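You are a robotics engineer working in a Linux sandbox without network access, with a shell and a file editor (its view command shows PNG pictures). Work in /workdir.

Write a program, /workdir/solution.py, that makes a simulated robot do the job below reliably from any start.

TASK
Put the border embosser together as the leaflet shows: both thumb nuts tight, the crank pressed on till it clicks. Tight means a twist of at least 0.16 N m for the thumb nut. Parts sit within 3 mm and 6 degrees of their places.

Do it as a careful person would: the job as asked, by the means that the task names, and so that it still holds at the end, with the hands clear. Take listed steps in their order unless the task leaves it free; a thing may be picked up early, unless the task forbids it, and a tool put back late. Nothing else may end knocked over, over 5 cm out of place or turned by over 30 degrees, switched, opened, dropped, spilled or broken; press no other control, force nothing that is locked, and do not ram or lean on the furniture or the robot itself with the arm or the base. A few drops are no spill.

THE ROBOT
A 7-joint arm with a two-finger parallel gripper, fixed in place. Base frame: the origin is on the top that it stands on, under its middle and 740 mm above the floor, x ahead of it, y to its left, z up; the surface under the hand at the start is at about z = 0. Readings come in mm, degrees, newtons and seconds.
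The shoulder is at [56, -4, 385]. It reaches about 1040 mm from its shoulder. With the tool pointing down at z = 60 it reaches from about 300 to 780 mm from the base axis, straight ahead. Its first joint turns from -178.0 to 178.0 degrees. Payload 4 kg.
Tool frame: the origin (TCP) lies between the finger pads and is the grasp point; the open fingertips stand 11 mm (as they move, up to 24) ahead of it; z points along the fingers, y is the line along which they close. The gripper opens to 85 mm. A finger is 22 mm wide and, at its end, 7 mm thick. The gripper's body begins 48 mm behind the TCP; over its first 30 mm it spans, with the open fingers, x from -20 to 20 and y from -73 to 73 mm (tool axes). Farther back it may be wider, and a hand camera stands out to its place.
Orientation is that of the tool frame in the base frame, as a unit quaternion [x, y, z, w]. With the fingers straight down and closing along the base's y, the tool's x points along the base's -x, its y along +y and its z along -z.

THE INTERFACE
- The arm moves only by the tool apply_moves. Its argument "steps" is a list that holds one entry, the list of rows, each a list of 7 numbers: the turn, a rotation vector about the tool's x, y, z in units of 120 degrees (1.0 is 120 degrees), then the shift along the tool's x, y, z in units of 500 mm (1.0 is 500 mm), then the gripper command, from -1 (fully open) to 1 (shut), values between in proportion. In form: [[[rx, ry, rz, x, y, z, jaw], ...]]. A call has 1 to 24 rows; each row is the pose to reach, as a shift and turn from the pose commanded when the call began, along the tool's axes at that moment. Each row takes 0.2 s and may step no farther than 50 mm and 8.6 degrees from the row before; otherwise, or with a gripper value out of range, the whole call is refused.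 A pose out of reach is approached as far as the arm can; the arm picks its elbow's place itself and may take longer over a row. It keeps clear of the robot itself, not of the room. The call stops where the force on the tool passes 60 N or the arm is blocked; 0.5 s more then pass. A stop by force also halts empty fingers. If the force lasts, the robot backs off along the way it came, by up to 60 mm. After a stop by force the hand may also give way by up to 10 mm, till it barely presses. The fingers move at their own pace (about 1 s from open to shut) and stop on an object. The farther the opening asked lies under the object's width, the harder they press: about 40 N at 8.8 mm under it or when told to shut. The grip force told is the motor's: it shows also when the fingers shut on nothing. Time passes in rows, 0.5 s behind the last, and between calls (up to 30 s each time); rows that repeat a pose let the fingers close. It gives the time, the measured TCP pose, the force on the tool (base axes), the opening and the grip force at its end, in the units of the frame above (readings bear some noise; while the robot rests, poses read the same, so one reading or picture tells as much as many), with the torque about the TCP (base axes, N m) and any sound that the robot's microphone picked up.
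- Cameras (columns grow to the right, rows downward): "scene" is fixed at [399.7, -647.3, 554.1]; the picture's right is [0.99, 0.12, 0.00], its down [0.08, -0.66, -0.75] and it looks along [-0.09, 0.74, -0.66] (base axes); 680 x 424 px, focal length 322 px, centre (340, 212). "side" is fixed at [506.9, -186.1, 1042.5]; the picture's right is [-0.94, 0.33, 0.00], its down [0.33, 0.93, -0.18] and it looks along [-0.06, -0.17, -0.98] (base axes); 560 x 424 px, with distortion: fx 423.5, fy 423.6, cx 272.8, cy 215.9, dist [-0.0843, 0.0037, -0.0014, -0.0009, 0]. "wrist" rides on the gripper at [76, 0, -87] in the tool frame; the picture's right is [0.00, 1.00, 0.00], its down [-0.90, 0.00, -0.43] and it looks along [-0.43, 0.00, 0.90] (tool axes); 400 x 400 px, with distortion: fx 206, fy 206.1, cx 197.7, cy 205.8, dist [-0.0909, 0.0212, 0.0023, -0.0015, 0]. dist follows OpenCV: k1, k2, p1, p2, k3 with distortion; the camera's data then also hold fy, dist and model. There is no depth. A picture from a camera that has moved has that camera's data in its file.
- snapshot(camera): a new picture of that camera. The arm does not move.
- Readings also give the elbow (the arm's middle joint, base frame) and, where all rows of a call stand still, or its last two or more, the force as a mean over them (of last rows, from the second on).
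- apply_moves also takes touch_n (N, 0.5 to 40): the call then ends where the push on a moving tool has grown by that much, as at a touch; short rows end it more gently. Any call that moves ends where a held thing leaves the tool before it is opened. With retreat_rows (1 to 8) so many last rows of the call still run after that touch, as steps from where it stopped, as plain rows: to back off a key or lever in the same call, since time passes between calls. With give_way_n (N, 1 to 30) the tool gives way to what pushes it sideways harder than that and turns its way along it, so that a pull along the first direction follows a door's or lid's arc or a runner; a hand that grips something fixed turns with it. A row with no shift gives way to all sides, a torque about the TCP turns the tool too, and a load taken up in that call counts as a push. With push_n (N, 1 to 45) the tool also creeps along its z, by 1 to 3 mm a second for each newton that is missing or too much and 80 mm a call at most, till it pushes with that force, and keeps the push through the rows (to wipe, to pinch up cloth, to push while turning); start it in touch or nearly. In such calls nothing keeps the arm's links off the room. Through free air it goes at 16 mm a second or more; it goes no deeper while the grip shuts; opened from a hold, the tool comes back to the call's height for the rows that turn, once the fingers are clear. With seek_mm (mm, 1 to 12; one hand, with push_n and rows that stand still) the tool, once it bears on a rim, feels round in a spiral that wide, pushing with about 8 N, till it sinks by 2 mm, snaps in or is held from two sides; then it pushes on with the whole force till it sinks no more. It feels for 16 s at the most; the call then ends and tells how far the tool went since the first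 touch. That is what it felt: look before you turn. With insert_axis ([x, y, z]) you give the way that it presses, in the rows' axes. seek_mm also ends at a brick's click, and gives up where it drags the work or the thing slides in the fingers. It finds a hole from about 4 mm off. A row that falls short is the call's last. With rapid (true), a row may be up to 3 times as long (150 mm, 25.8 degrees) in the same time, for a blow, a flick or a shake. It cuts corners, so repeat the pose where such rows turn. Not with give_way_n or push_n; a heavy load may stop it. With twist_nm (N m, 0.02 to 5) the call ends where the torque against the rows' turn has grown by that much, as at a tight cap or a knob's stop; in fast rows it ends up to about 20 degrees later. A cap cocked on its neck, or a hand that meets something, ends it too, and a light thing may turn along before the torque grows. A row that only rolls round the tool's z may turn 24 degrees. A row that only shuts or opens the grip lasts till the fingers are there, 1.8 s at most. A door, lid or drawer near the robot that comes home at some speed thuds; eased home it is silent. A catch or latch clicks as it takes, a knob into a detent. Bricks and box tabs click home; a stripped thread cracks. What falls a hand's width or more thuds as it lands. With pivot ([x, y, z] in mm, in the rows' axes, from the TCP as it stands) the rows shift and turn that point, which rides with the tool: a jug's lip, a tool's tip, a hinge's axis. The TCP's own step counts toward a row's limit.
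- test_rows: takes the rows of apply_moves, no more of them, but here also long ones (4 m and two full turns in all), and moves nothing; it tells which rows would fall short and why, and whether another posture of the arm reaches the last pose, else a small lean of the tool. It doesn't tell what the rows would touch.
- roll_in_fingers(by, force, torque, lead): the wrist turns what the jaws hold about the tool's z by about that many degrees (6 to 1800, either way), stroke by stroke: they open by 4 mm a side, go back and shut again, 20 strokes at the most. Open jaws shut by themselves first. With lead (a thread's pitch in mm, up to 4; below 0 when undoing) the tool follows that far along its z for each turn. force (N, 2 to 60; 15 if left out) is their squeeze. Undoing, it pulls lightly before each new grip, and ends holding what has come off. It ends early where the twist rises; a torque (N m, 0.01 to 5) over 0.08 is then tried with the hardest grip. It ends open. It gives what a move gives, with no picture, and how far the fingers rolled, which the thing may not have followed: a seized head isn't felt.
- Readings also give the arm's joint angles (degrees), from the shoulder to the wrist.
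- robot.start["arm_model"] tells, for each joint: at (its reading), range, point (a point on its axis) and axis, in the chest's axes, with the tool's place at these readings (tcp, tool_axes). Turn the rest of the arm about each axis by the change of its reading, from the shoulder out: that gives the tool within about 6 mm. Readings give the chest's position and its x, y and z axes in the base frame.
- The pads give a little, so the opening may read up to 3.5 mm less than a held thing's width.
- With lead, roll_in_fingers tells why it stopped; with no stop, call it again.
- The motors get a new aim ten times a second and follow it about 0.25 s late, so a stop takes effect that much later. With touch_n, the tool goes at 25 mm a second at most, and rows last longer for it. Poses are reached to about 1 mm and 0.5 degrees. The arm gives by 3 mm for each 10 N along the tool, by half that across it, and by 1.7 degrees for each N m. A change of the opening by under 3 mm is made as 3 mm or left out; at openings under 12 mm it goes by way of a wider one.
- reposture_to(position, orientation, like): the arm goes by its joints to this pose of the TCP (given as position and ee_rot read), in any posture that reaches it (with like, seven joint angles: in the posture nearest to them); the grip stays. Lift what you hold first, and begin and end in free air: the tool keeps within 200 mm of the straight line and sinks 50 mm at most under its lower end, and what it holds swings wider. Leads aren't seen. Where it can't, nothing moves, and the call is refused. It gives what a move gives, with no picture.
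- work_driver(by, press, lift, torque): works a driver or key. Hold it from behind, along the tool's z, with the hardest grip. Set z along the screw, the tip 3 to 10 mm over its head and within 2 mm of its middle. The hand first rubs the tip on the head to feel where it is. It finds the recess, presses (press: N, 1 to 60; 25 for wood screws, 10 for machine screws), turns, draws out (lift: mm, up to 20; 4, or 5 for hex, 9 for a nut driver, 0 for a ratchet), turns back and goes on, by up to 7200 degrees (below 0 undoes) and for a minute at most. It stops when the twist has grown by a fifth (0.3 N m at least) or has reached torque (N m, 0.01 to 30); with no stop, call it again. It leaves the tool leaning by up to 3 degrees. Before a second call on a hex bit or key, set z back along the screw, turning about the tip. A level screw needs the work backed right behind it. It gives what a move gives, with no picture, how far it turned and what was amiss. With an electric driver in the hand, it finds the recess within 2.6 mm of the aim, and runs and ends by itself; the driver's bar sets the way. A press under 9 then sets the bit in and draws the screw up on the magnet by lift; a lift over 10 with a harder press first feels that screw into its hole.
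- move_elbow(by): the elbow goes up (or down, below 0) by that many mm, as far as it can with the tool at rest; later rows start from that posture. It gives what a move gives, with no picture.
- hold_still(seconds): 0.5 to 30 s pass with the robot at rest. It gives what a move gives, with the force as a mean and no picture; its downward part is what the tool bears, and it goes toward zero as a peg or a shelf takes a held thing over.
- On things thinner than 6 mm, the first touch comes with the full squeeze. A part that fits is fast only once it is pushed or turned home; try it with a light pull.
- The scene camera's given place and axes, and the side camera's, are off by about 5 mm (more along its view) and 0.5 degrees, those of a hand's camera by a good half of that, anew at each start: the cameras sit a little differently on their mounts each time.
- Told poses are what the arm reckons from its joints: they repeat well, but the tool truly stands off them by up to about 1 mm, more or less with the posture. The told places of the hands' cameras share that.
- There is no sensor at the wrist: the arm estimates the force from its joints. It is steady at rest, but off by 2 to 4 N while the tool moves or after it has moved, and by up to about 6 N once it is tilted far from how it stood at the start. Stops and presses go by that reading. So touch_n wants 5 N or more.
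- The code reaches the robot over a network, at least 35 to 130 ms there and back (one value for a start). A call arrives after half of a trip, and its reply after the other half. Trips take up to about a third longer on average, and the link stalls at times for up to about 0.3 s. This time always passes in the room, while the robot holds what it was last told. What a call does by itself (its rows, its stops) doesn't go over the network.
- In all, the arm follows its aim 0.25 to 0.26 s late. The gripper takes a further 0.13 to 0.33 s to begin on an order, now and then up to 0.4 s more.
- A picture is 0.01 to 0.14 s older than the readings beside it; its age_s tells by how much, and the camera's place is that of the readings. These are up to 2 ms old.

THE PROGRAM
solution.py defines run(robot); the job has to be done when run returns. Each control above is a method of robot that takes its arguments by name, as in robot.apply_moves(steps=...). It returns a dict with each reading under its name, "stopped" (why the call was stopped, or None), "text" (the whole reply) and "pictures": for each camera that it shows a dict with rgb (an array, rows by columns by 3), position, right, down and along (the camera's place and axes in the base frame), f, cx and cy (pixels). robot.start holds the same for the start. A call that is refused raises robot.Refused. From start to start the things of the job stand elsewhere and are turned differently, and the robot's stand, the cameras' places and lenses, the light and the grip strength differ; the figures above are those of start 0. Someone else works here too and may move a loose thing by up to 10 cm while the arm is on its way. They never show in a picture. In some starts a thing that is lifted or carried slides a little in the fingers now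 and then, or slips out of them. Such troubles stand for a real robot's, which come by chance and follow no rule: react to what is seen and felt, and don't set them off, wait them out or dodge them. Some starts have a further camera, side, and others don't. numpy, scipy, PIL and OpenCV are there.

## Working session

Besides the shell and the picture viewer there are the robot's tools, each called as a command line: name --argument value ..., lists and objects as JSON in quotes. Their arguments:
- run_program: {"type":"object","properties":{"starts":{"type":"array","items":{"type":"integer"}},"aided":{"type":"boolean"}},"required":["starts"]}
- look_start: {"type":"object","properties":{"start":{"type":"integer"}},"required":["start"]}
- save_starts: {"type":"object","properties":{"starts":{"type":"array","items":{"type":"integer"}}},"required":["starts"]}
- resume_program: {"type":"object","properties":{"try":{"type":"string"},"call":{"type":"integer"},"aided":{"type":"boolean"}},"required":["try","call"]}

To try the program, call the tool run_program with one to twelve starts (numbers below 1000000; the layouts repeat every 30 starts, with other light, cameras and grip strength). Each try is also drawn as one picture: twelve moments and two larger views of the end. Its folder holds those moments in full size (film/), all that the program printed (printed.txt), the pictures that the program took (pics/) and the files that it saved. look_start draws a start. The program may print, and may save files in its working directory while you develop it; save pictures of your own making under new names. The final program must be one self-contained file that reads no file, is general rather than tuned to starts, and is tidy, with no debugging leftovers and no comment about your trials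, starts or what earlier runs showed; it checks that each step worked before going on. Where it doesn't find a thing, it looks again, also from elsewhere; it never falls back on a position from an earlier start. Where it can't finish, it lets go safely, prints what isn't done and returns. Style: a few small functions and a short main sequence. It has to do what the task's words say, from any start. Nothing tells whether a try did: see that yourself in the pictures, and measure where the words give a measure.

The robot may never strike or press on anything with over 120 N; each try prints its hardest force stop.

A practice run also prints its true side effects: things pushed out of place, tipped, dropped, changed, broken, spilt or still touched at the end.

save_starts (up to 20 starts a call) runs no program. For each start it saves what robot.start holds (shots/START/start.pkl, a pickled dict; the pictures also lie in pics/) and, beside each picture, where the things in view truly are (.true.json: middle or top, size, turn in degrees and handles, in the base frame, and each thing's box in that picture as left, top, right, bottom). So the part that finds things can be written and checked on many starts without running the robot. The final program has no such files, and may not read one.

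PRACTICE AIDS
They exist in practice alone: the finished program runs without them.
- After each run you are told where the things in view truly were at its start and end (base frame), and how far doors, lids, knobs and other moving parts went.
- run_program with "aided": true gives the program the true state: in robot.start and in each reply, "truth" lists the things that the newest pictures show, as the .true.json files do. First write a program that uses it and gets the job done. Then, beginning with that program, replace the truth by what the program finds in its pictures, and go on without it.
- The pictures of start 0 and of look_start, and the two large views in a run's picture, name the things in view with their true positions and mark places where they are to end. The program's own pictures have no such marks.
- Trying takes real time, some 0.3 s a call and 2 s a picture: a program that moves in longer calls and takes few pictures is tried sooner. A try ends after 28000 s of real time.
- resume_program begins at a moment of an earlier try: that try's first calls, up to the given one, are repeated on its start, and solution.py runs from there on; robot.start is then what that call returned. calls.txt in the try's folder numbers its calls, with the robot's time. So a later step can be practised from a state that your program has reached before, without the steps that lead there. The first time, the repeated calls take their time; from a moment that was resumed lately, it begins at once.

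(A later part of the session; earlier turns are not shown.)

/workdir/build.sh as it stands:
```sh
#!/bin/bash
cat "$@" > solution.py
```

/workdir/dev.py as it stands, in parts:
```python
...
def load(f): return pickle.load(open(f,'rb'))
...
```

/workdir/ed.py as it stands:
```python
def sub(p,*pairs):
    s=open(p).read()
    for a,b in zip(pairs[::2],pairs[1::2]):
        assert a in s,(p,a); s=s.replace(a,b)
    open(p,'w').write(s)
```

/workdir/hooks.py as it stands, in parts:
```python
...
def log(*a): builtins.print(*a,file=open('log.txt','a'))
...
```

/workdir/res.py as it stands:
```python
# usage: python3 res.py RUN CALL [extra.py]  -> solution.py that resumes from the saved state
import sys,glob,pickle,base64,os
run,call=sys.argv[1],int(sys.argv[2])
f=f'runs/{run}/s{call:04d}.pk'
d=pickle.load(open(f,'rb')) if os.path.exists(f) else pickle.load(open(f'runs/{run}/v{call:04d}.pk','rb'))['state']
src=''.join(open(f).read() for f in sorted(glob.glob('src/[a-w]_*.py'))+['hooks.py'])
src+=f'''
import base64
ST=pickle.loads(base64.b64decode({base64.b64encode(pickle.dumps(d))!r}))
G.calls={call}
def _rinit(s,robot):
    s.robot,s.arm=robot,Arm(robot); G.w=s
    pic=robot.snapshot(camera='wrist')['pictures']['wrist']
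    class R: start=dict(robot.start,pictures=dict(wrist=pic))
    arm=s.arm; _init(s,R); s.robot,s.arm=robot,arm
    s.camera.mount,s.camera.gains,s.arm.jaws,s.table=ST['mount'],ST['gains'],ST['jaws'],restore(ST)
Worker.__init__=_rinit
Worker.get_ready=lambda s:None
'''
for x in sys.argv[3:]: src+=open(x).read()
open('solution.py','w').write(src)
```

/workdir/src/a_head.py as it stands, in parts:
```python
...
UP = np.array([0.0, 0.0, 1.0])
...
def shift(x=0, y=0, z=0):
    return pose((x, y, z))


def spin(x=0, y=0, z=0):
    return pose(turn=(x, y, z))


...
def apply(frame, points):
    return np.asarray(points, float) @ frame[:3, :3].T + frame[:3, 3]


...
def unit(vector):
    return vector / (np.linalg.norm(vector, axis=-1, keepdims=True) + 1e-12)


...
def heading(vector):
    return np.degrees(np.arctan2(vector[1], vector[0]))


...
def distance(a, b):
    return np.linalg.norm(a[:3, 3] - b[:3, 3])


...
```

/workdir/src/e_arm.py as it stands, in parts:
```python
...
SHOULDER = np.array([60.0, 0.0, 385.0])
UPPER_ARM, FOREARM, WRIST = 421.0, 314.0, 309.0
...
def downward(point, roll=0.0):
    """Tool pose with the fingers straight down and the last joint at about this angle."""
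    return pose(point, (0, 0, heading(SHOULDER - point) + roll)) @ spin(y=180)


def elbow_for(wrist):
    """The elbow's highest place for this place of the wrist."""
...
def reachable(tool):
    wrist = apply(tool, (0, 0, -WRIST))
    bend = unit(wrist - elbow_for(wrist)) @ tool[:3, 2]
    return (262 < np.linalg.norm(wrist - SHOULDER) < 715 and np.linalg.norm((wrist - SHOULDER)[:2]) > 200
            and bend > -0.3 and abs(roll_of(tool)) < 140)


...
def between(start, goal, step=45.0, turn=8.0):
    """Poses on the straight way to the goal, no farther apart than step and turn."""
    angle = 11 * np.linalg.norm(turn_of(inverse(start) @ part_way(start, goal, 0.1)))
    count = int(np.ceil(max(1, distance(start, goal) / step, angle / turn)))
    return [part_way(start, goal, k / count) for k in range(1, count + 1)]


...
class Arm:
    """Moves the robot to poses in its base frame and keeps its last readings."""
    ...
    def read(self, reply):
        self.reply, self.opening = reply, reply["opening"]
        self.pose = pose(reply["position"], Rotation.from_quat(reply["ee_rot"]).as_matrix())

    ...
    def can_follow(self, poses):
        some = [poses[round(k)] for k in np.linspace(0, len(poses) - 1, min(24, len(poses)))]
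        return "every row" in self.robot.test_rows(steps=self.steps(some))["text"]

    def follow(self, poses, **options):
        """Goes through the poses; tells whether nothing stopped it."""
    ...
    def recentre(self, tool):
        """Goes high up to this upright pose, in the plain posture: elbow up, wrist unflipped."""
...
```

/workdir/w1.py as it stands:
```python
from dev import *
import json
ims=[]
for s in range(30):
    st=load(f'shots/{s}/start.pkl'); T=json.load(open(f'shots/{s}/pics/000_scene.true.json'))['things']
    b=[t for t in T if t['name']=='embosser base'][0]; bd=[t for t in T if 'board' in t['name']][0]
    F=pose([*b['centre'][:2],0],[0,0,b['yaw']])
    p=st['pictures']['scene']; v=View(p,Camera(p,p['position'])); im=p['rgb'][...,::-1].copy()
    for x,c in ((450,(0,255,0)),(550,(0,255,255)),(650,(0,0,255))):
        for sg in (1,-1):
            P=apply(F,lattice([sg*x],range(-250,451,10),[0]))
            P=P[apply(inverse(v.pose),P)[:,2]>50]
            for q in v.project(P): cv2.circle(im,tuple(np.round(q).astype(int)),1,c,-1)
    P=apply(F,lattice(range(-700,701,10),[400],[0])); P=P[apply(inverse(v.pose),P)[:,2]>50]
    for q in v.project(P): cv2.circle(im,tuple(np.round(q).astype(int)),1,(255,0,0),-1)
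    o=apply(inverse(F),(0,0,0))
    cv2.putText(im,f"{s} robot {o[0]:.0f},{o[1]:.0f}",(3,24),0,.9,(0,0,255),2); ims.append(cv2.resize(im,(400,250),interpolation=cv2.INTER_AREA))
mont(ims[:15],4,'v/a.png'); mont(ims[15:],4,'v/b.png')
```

View /workdir/v/a.png

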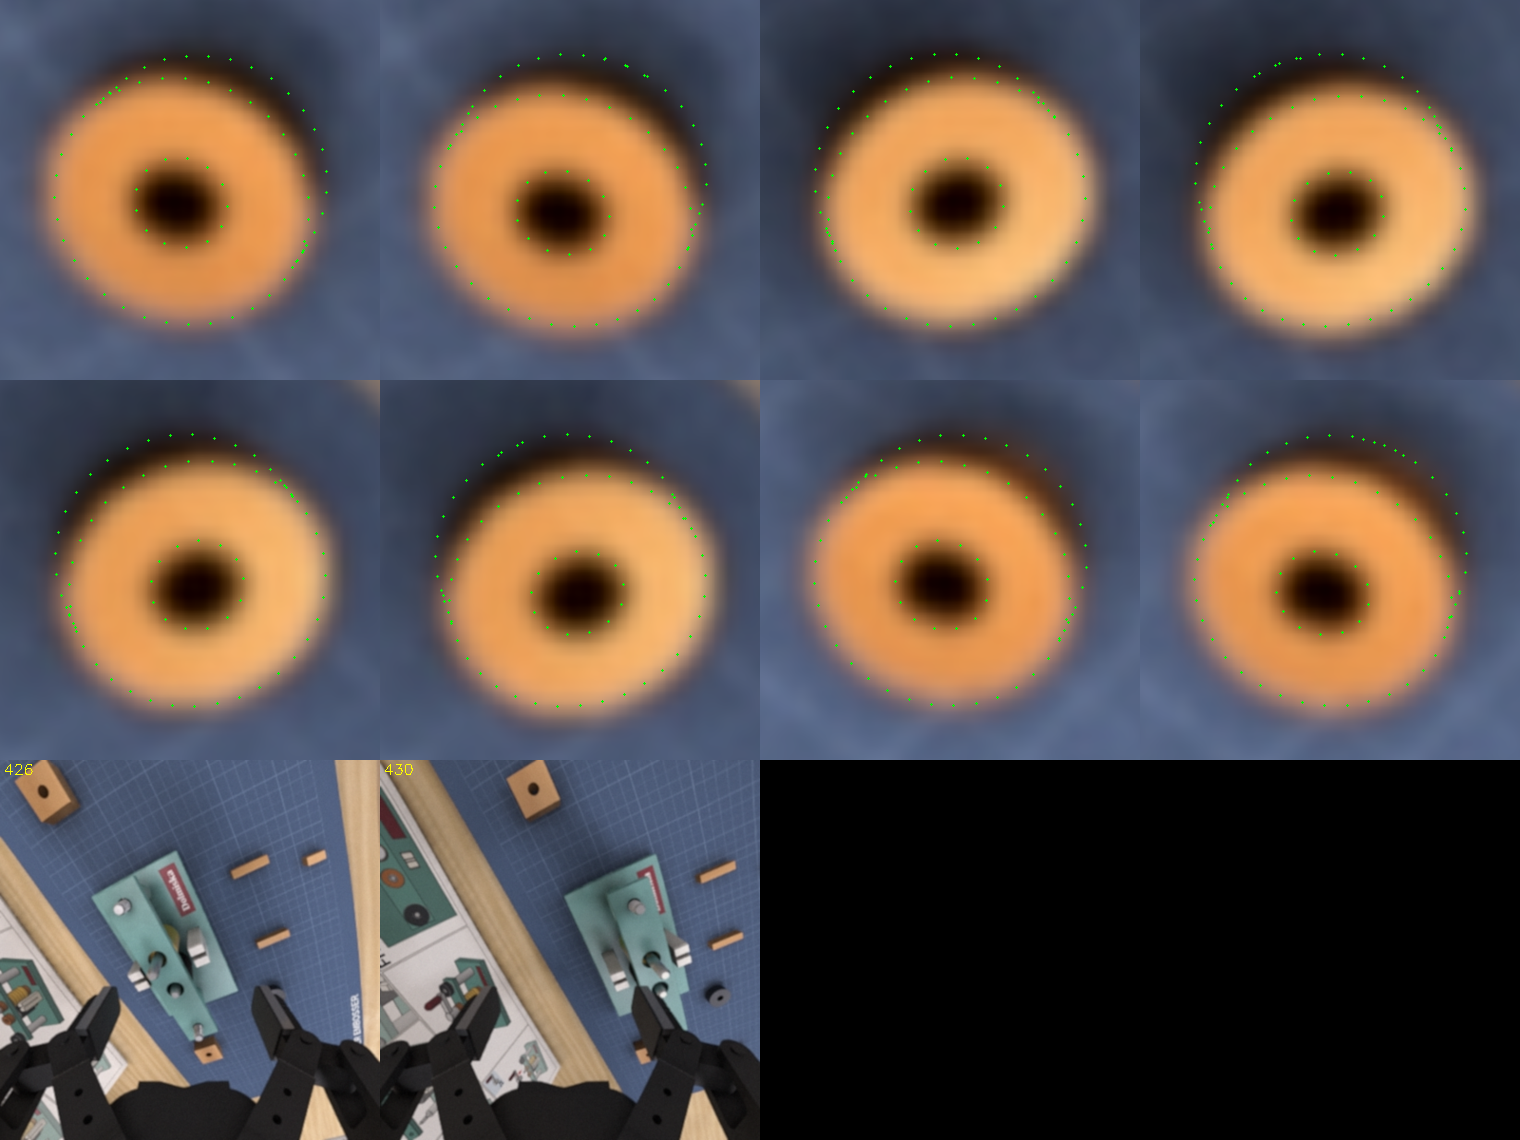

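View /workdir/v/b.png

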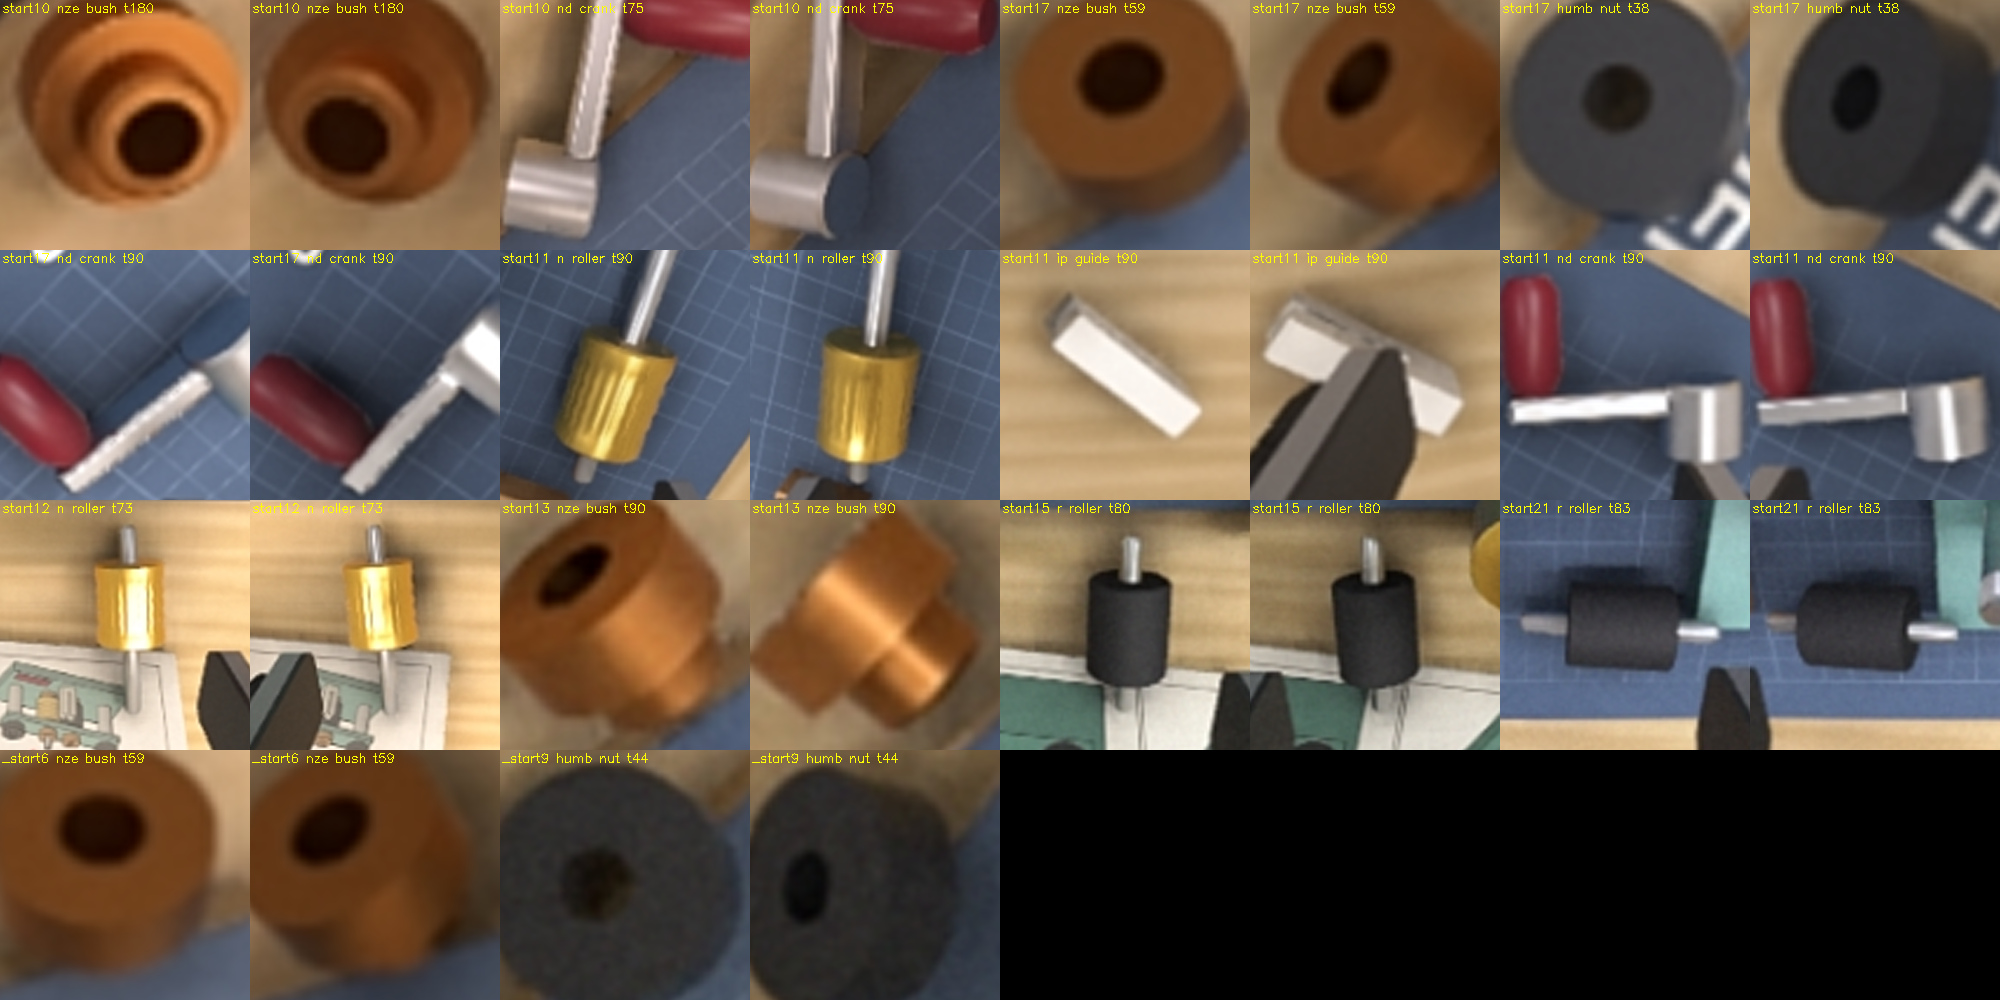

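```bash
cd /workdir && sed -i "s/; bd=\[t for t in T if 'board' in t\['name'\]\]\[0\]//" w1.py && rm -f v/a.png v/b.png && python3 w1.py && ls v/a.png v/b.png
```

```text
Traceback (most recent call last):
  File "/workdir/w1.py", line 6, in <module>
    b=[t for t in T if t['name']=='embosser base'][0]
      ~~~~~~~~~~~~~~~~~~~~~~~~~~~~~~~~~~~~~~~~~~~~^^^
IndexError: list index out of range
```

```bash
cd /workdir && python3 - <<'E'
from ed import sub
sub('w1.py',"T=json.load(open(f'shots/{s}/pics/000_scene.true.json'))['things']","T=sum([json.load(open(f))['things'] for f in glob.glob(f'shots/{s}/pics/*.true.json')],[])",
"b=[t for t in T if t['name']=='embosser base'][0]","b=[t for t in T if t['name']=='bridge plate'][0]","[0,0,b['yaw']])","[0,0,b['yaw']])@shift(y=102)")
E
python3 w1.py && ls v/a.png v/b.png
```

```text
v/a.png
v/b.png
```

View /workdir/v/a.png

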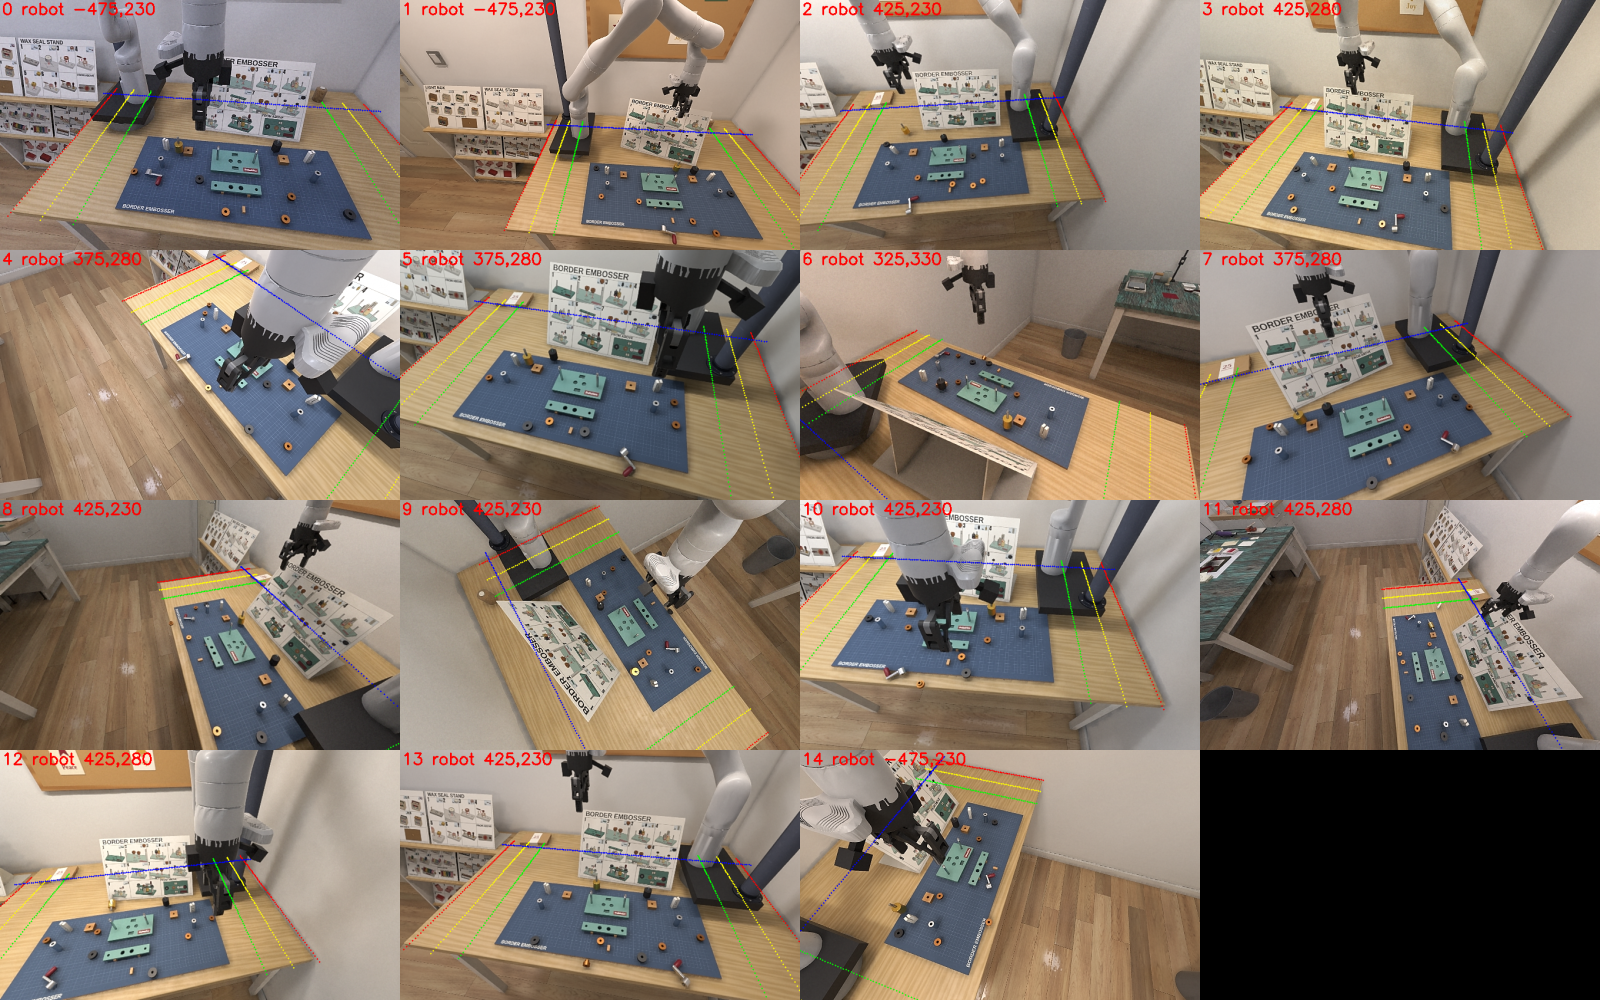

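View /workdir/v/b.png

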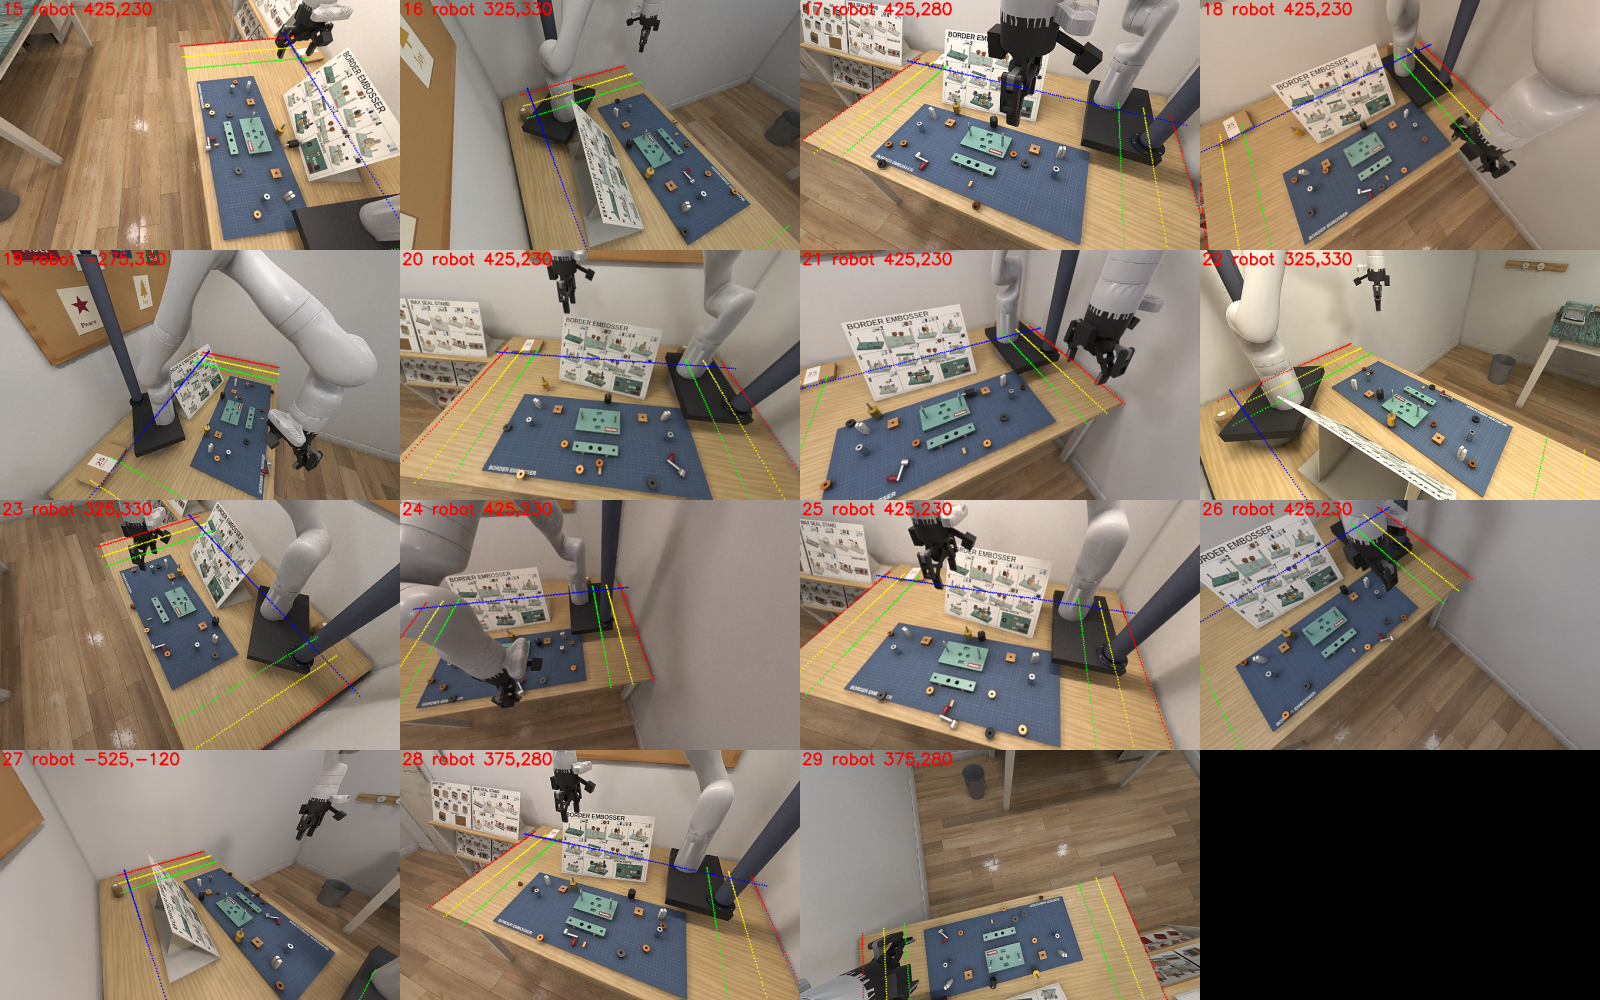

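```bash
cd /workdir
cat > x2.py <<'E'
def side(arm):
    w=apply(arm.pose,(0,0,-WRIST)); e=np.array(arm.reply['elbow']); top=elbow_for(w)
    return f"{(e-top)@np.cross(UP,unit((w-SHOULDER)*(1,1,0))):.0f}/{(e-top)[2]:.0f}"
def run(robot):
    arm=Arm(robot); P=np.array([500,-150,260.]); 
    for fix in (0,1):
      for az,lean,roll in ((90,55,0),(-90,70,90),(0,70,0),(135,50,-90),(45,70,60)):
        arm.recentre(downward(P)); 
        goal=shift(*P)@spin(*np.cross(UP,apply(spin(z=heading(P-SHOULDER)+az),(1,0,0)))*-lean)@shift(*-P)@downward(P,roll)
        rows=between(arm.pose,goal); o=[]; t0=arm.reply['time_s']
        if not arm.can_follow(rows): o.append('cannot')
        for k in range(0,len(rows),3):
            arm.follow(rows[k:k+3]); o.append(side(arm))
            if fix: p=arm.pose; arm.read(robot.move_elbow(by=200)); o[-1]+='>'+side(arm)+'(%.1f)'%distance(p,arm.pose)
        log(fix,az,lean,roll,reachable(goal),*o,np.array(arm.reply['joint angles']),'t%.0f'%(arm.reply['time_s']-t0),'err%.1f'%distance(goal,arm.pose))
    log(arm.reply['text'][:200])
E
./build.sh src/[a-w]_*.py hooks.py x2.py
```

```text
(no output)
```

run_program --starts '[0]' --aided true

```text
start 0: the program ran to its end; ended at 135 s after 99 calls; force stops 0; side effects: none; picture: runs/021_start0/film.png
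truly, at the start (base frame, mm): bronze bush middle [141.0, -310.0, 16.0], turned -147.0 degrees; bronze bush middle [607.0, -410.0, 16.0], turned -167.0 degrees; bronze bush middle [445.0, -409.0, 16.0], turned -147.0 degrees; bronze bush middle [639.0, -341.0, 16.0], turned -96.0 degrees; brass pattern roller middle [272.0, -204.0, 51.0], turned -15.0 degrees; rubber roller middle [623.0, -160.0, 42.0], turned 50.0 degrees; strip guide middle [220.0, -190.0, 34.0], turned -20.0 degrees; spacer sleeve middle [225.0, -270.0, 31.0], turned 0.0 degrees; strip guide middle [730.0, -190.0, 34.0], turned 20.0 degrees; spacer sleeve middle [725.0, -270.0, 31.0], turned 0.0 degrees; bridge plate middle [475.0, -332.0, 22.0], turned 0.0 degrees; thumb nut middle [360.0, -312.0, 15.0], turned 50.0 degrees; thumb nut middle [789.0, -374.0, 15.0], turned 32.0 degrees; hand crank middle [208.0, -322.0, 17.0], turned -3.0 degrees; embosser base middle [475.0, -230.0, 50.0], turned 0.0 degrees; border embosser board middle [475.0, -280.0, 13.0], turned 0.0 degrees
truly, at the end (base frame, mm): bronze bush middle [141.0, -310.0, 16.0], turned -147.0 degrees; bronze bush middle [607.0, -410.0, 16.0], turned -167.0 degrees; bronze bush middle [445.0, -409.0, 16.0], turned -147.0 degrees; bronze bush middle [639.0, -341.0, 16.0], turned -96.0 degrees; brass pattern roller middle [272.0, -204.0, 51.0], turned -15.0 degrees; rubber roller middle [623.0, -160.0, 42.0], turned 50.0 degrees; strip guide middle [220.0, -190.0, 34.0], turned -20.0 degrees; spacer sleeve middle [225.0, -270.0, 31.0], turned 0.0 degrees; strip guide middle [730.0, -190.0, 34.0], turned 20.0 degrees; spacer sleeve middle [725.0, -270.0, 31.0], turned 0.0 degrees; bridge plate middle [475.0, -332.0, 22.0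], turned 0.0 degrees; thumb nut middle [360.0, -312.0, 15.0], turned 50.0 degrees; thumb nut middle [789.0, -374.0, 15.0], turned 32.0 degrees; hand crank middle [208.0, -322.0, 17.0], turned -3.0 degrees; border embosser leaflet middle [531.0, 21.0, 133.0], turned -4.0 degrees; embosser base middle [475.0, -230.0, 50.0], turned 0.0 degrees
```

```bash
cd /workdir && cat runs/021_start0/log.txt | cut -c1-300
```

```text
0 90 55 0 True -8/-0 -22/-1 -39/-3 [-53.5  49.1 -10.   87.8 -41.   78.   48.3] t3 err0.8
0 -90 70 90 True 24/-1 27/-1 27/-1 29/-2 31/-2 32/-2 [19.3 57.5 11.  84.5 46.8 87.1 36.3] t7 err0.5
0 0 70 0 False cannot 9/0 -22/-1 -49/-3 -80/-10 [-41.5  27.8 -28.9 145.  -16.  -42.1  20. ] t4 err0.6
0 135 50 -90 False 25/-1 32/-1 38/-3 42/-5 43/-6 [-26.2  61.6  20.1  54.1 -36.3 114.3 -65.1] t6 err0.4
0 45 70 60 True -16/-1 -85/-11 -171/-50 -262/-144 -295/-211 [-101.5   79.5  -72.4  127.6  -14.6    1.2  122.1] t6 err0.8
1 90 55 0 True -2/-0>-2/-0(0.2) -22/-1>-22/-0(0.5) -38/-2>-38/-3(0.6) [-53.3  48.9  -9.6  87.9 -41.2  78.   48.2] t6 err1.0
1 -90 70 90 True 24/-0>24/-0(0.2) 27/-1>27/-1(0.1) 28/-2>28/-1(0.5) 29/-2>30/-2(0.1) 33/-2>33/-1(0.3) 34/-1>33/-2(0.4) [19.5 57.2 11.2 85.1 46.9 86.4 36.1] t12 err0.2
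1 0 70 0 False cannot 10/0>10/0(0.4) -28/-0>-28/-1(0.5) -63/-6>-63/-6(0.1) -101/-16>-102/-16(0.2) [-46.8  29.7 -36.  144.9 -20.2 -43.6  25.5] t8 err0.6
1 135 50 -90 False 24/-1>23/-1(0.7) 31/-2>31/-2(0.2) 37/-3>37/-3(0.3) 41/-5>6/0(0.0) 11/0>11/0(0.3) [-31.1  60.9   7.   53.8 -28.4 111.1 -71.2] t10 err0.5
1 45 70 60 True -13/-0>-12/0(0.6) -78/-9>-54/-4(0.6) -153/-39>-50/-4(0.5) -139/-33>-63/-6(0.6) -293/-207>-293/-205(0.7) [-101.2   78.6  -72.   127.5  -41.5    1.6  148.7] t16 err0.6
time_s: 135.5
position: [500.0, -149.7, 260.5]
ee_rot: [0.767, 0.288, 0.57, -0.055]
wrist_force: [3.9, 3.9, -1.0]
moment: [-0.29, -0.04, -0.34]
opening: 85.1
finger_force: 0.1
joint angles: [-101.2, 7
```

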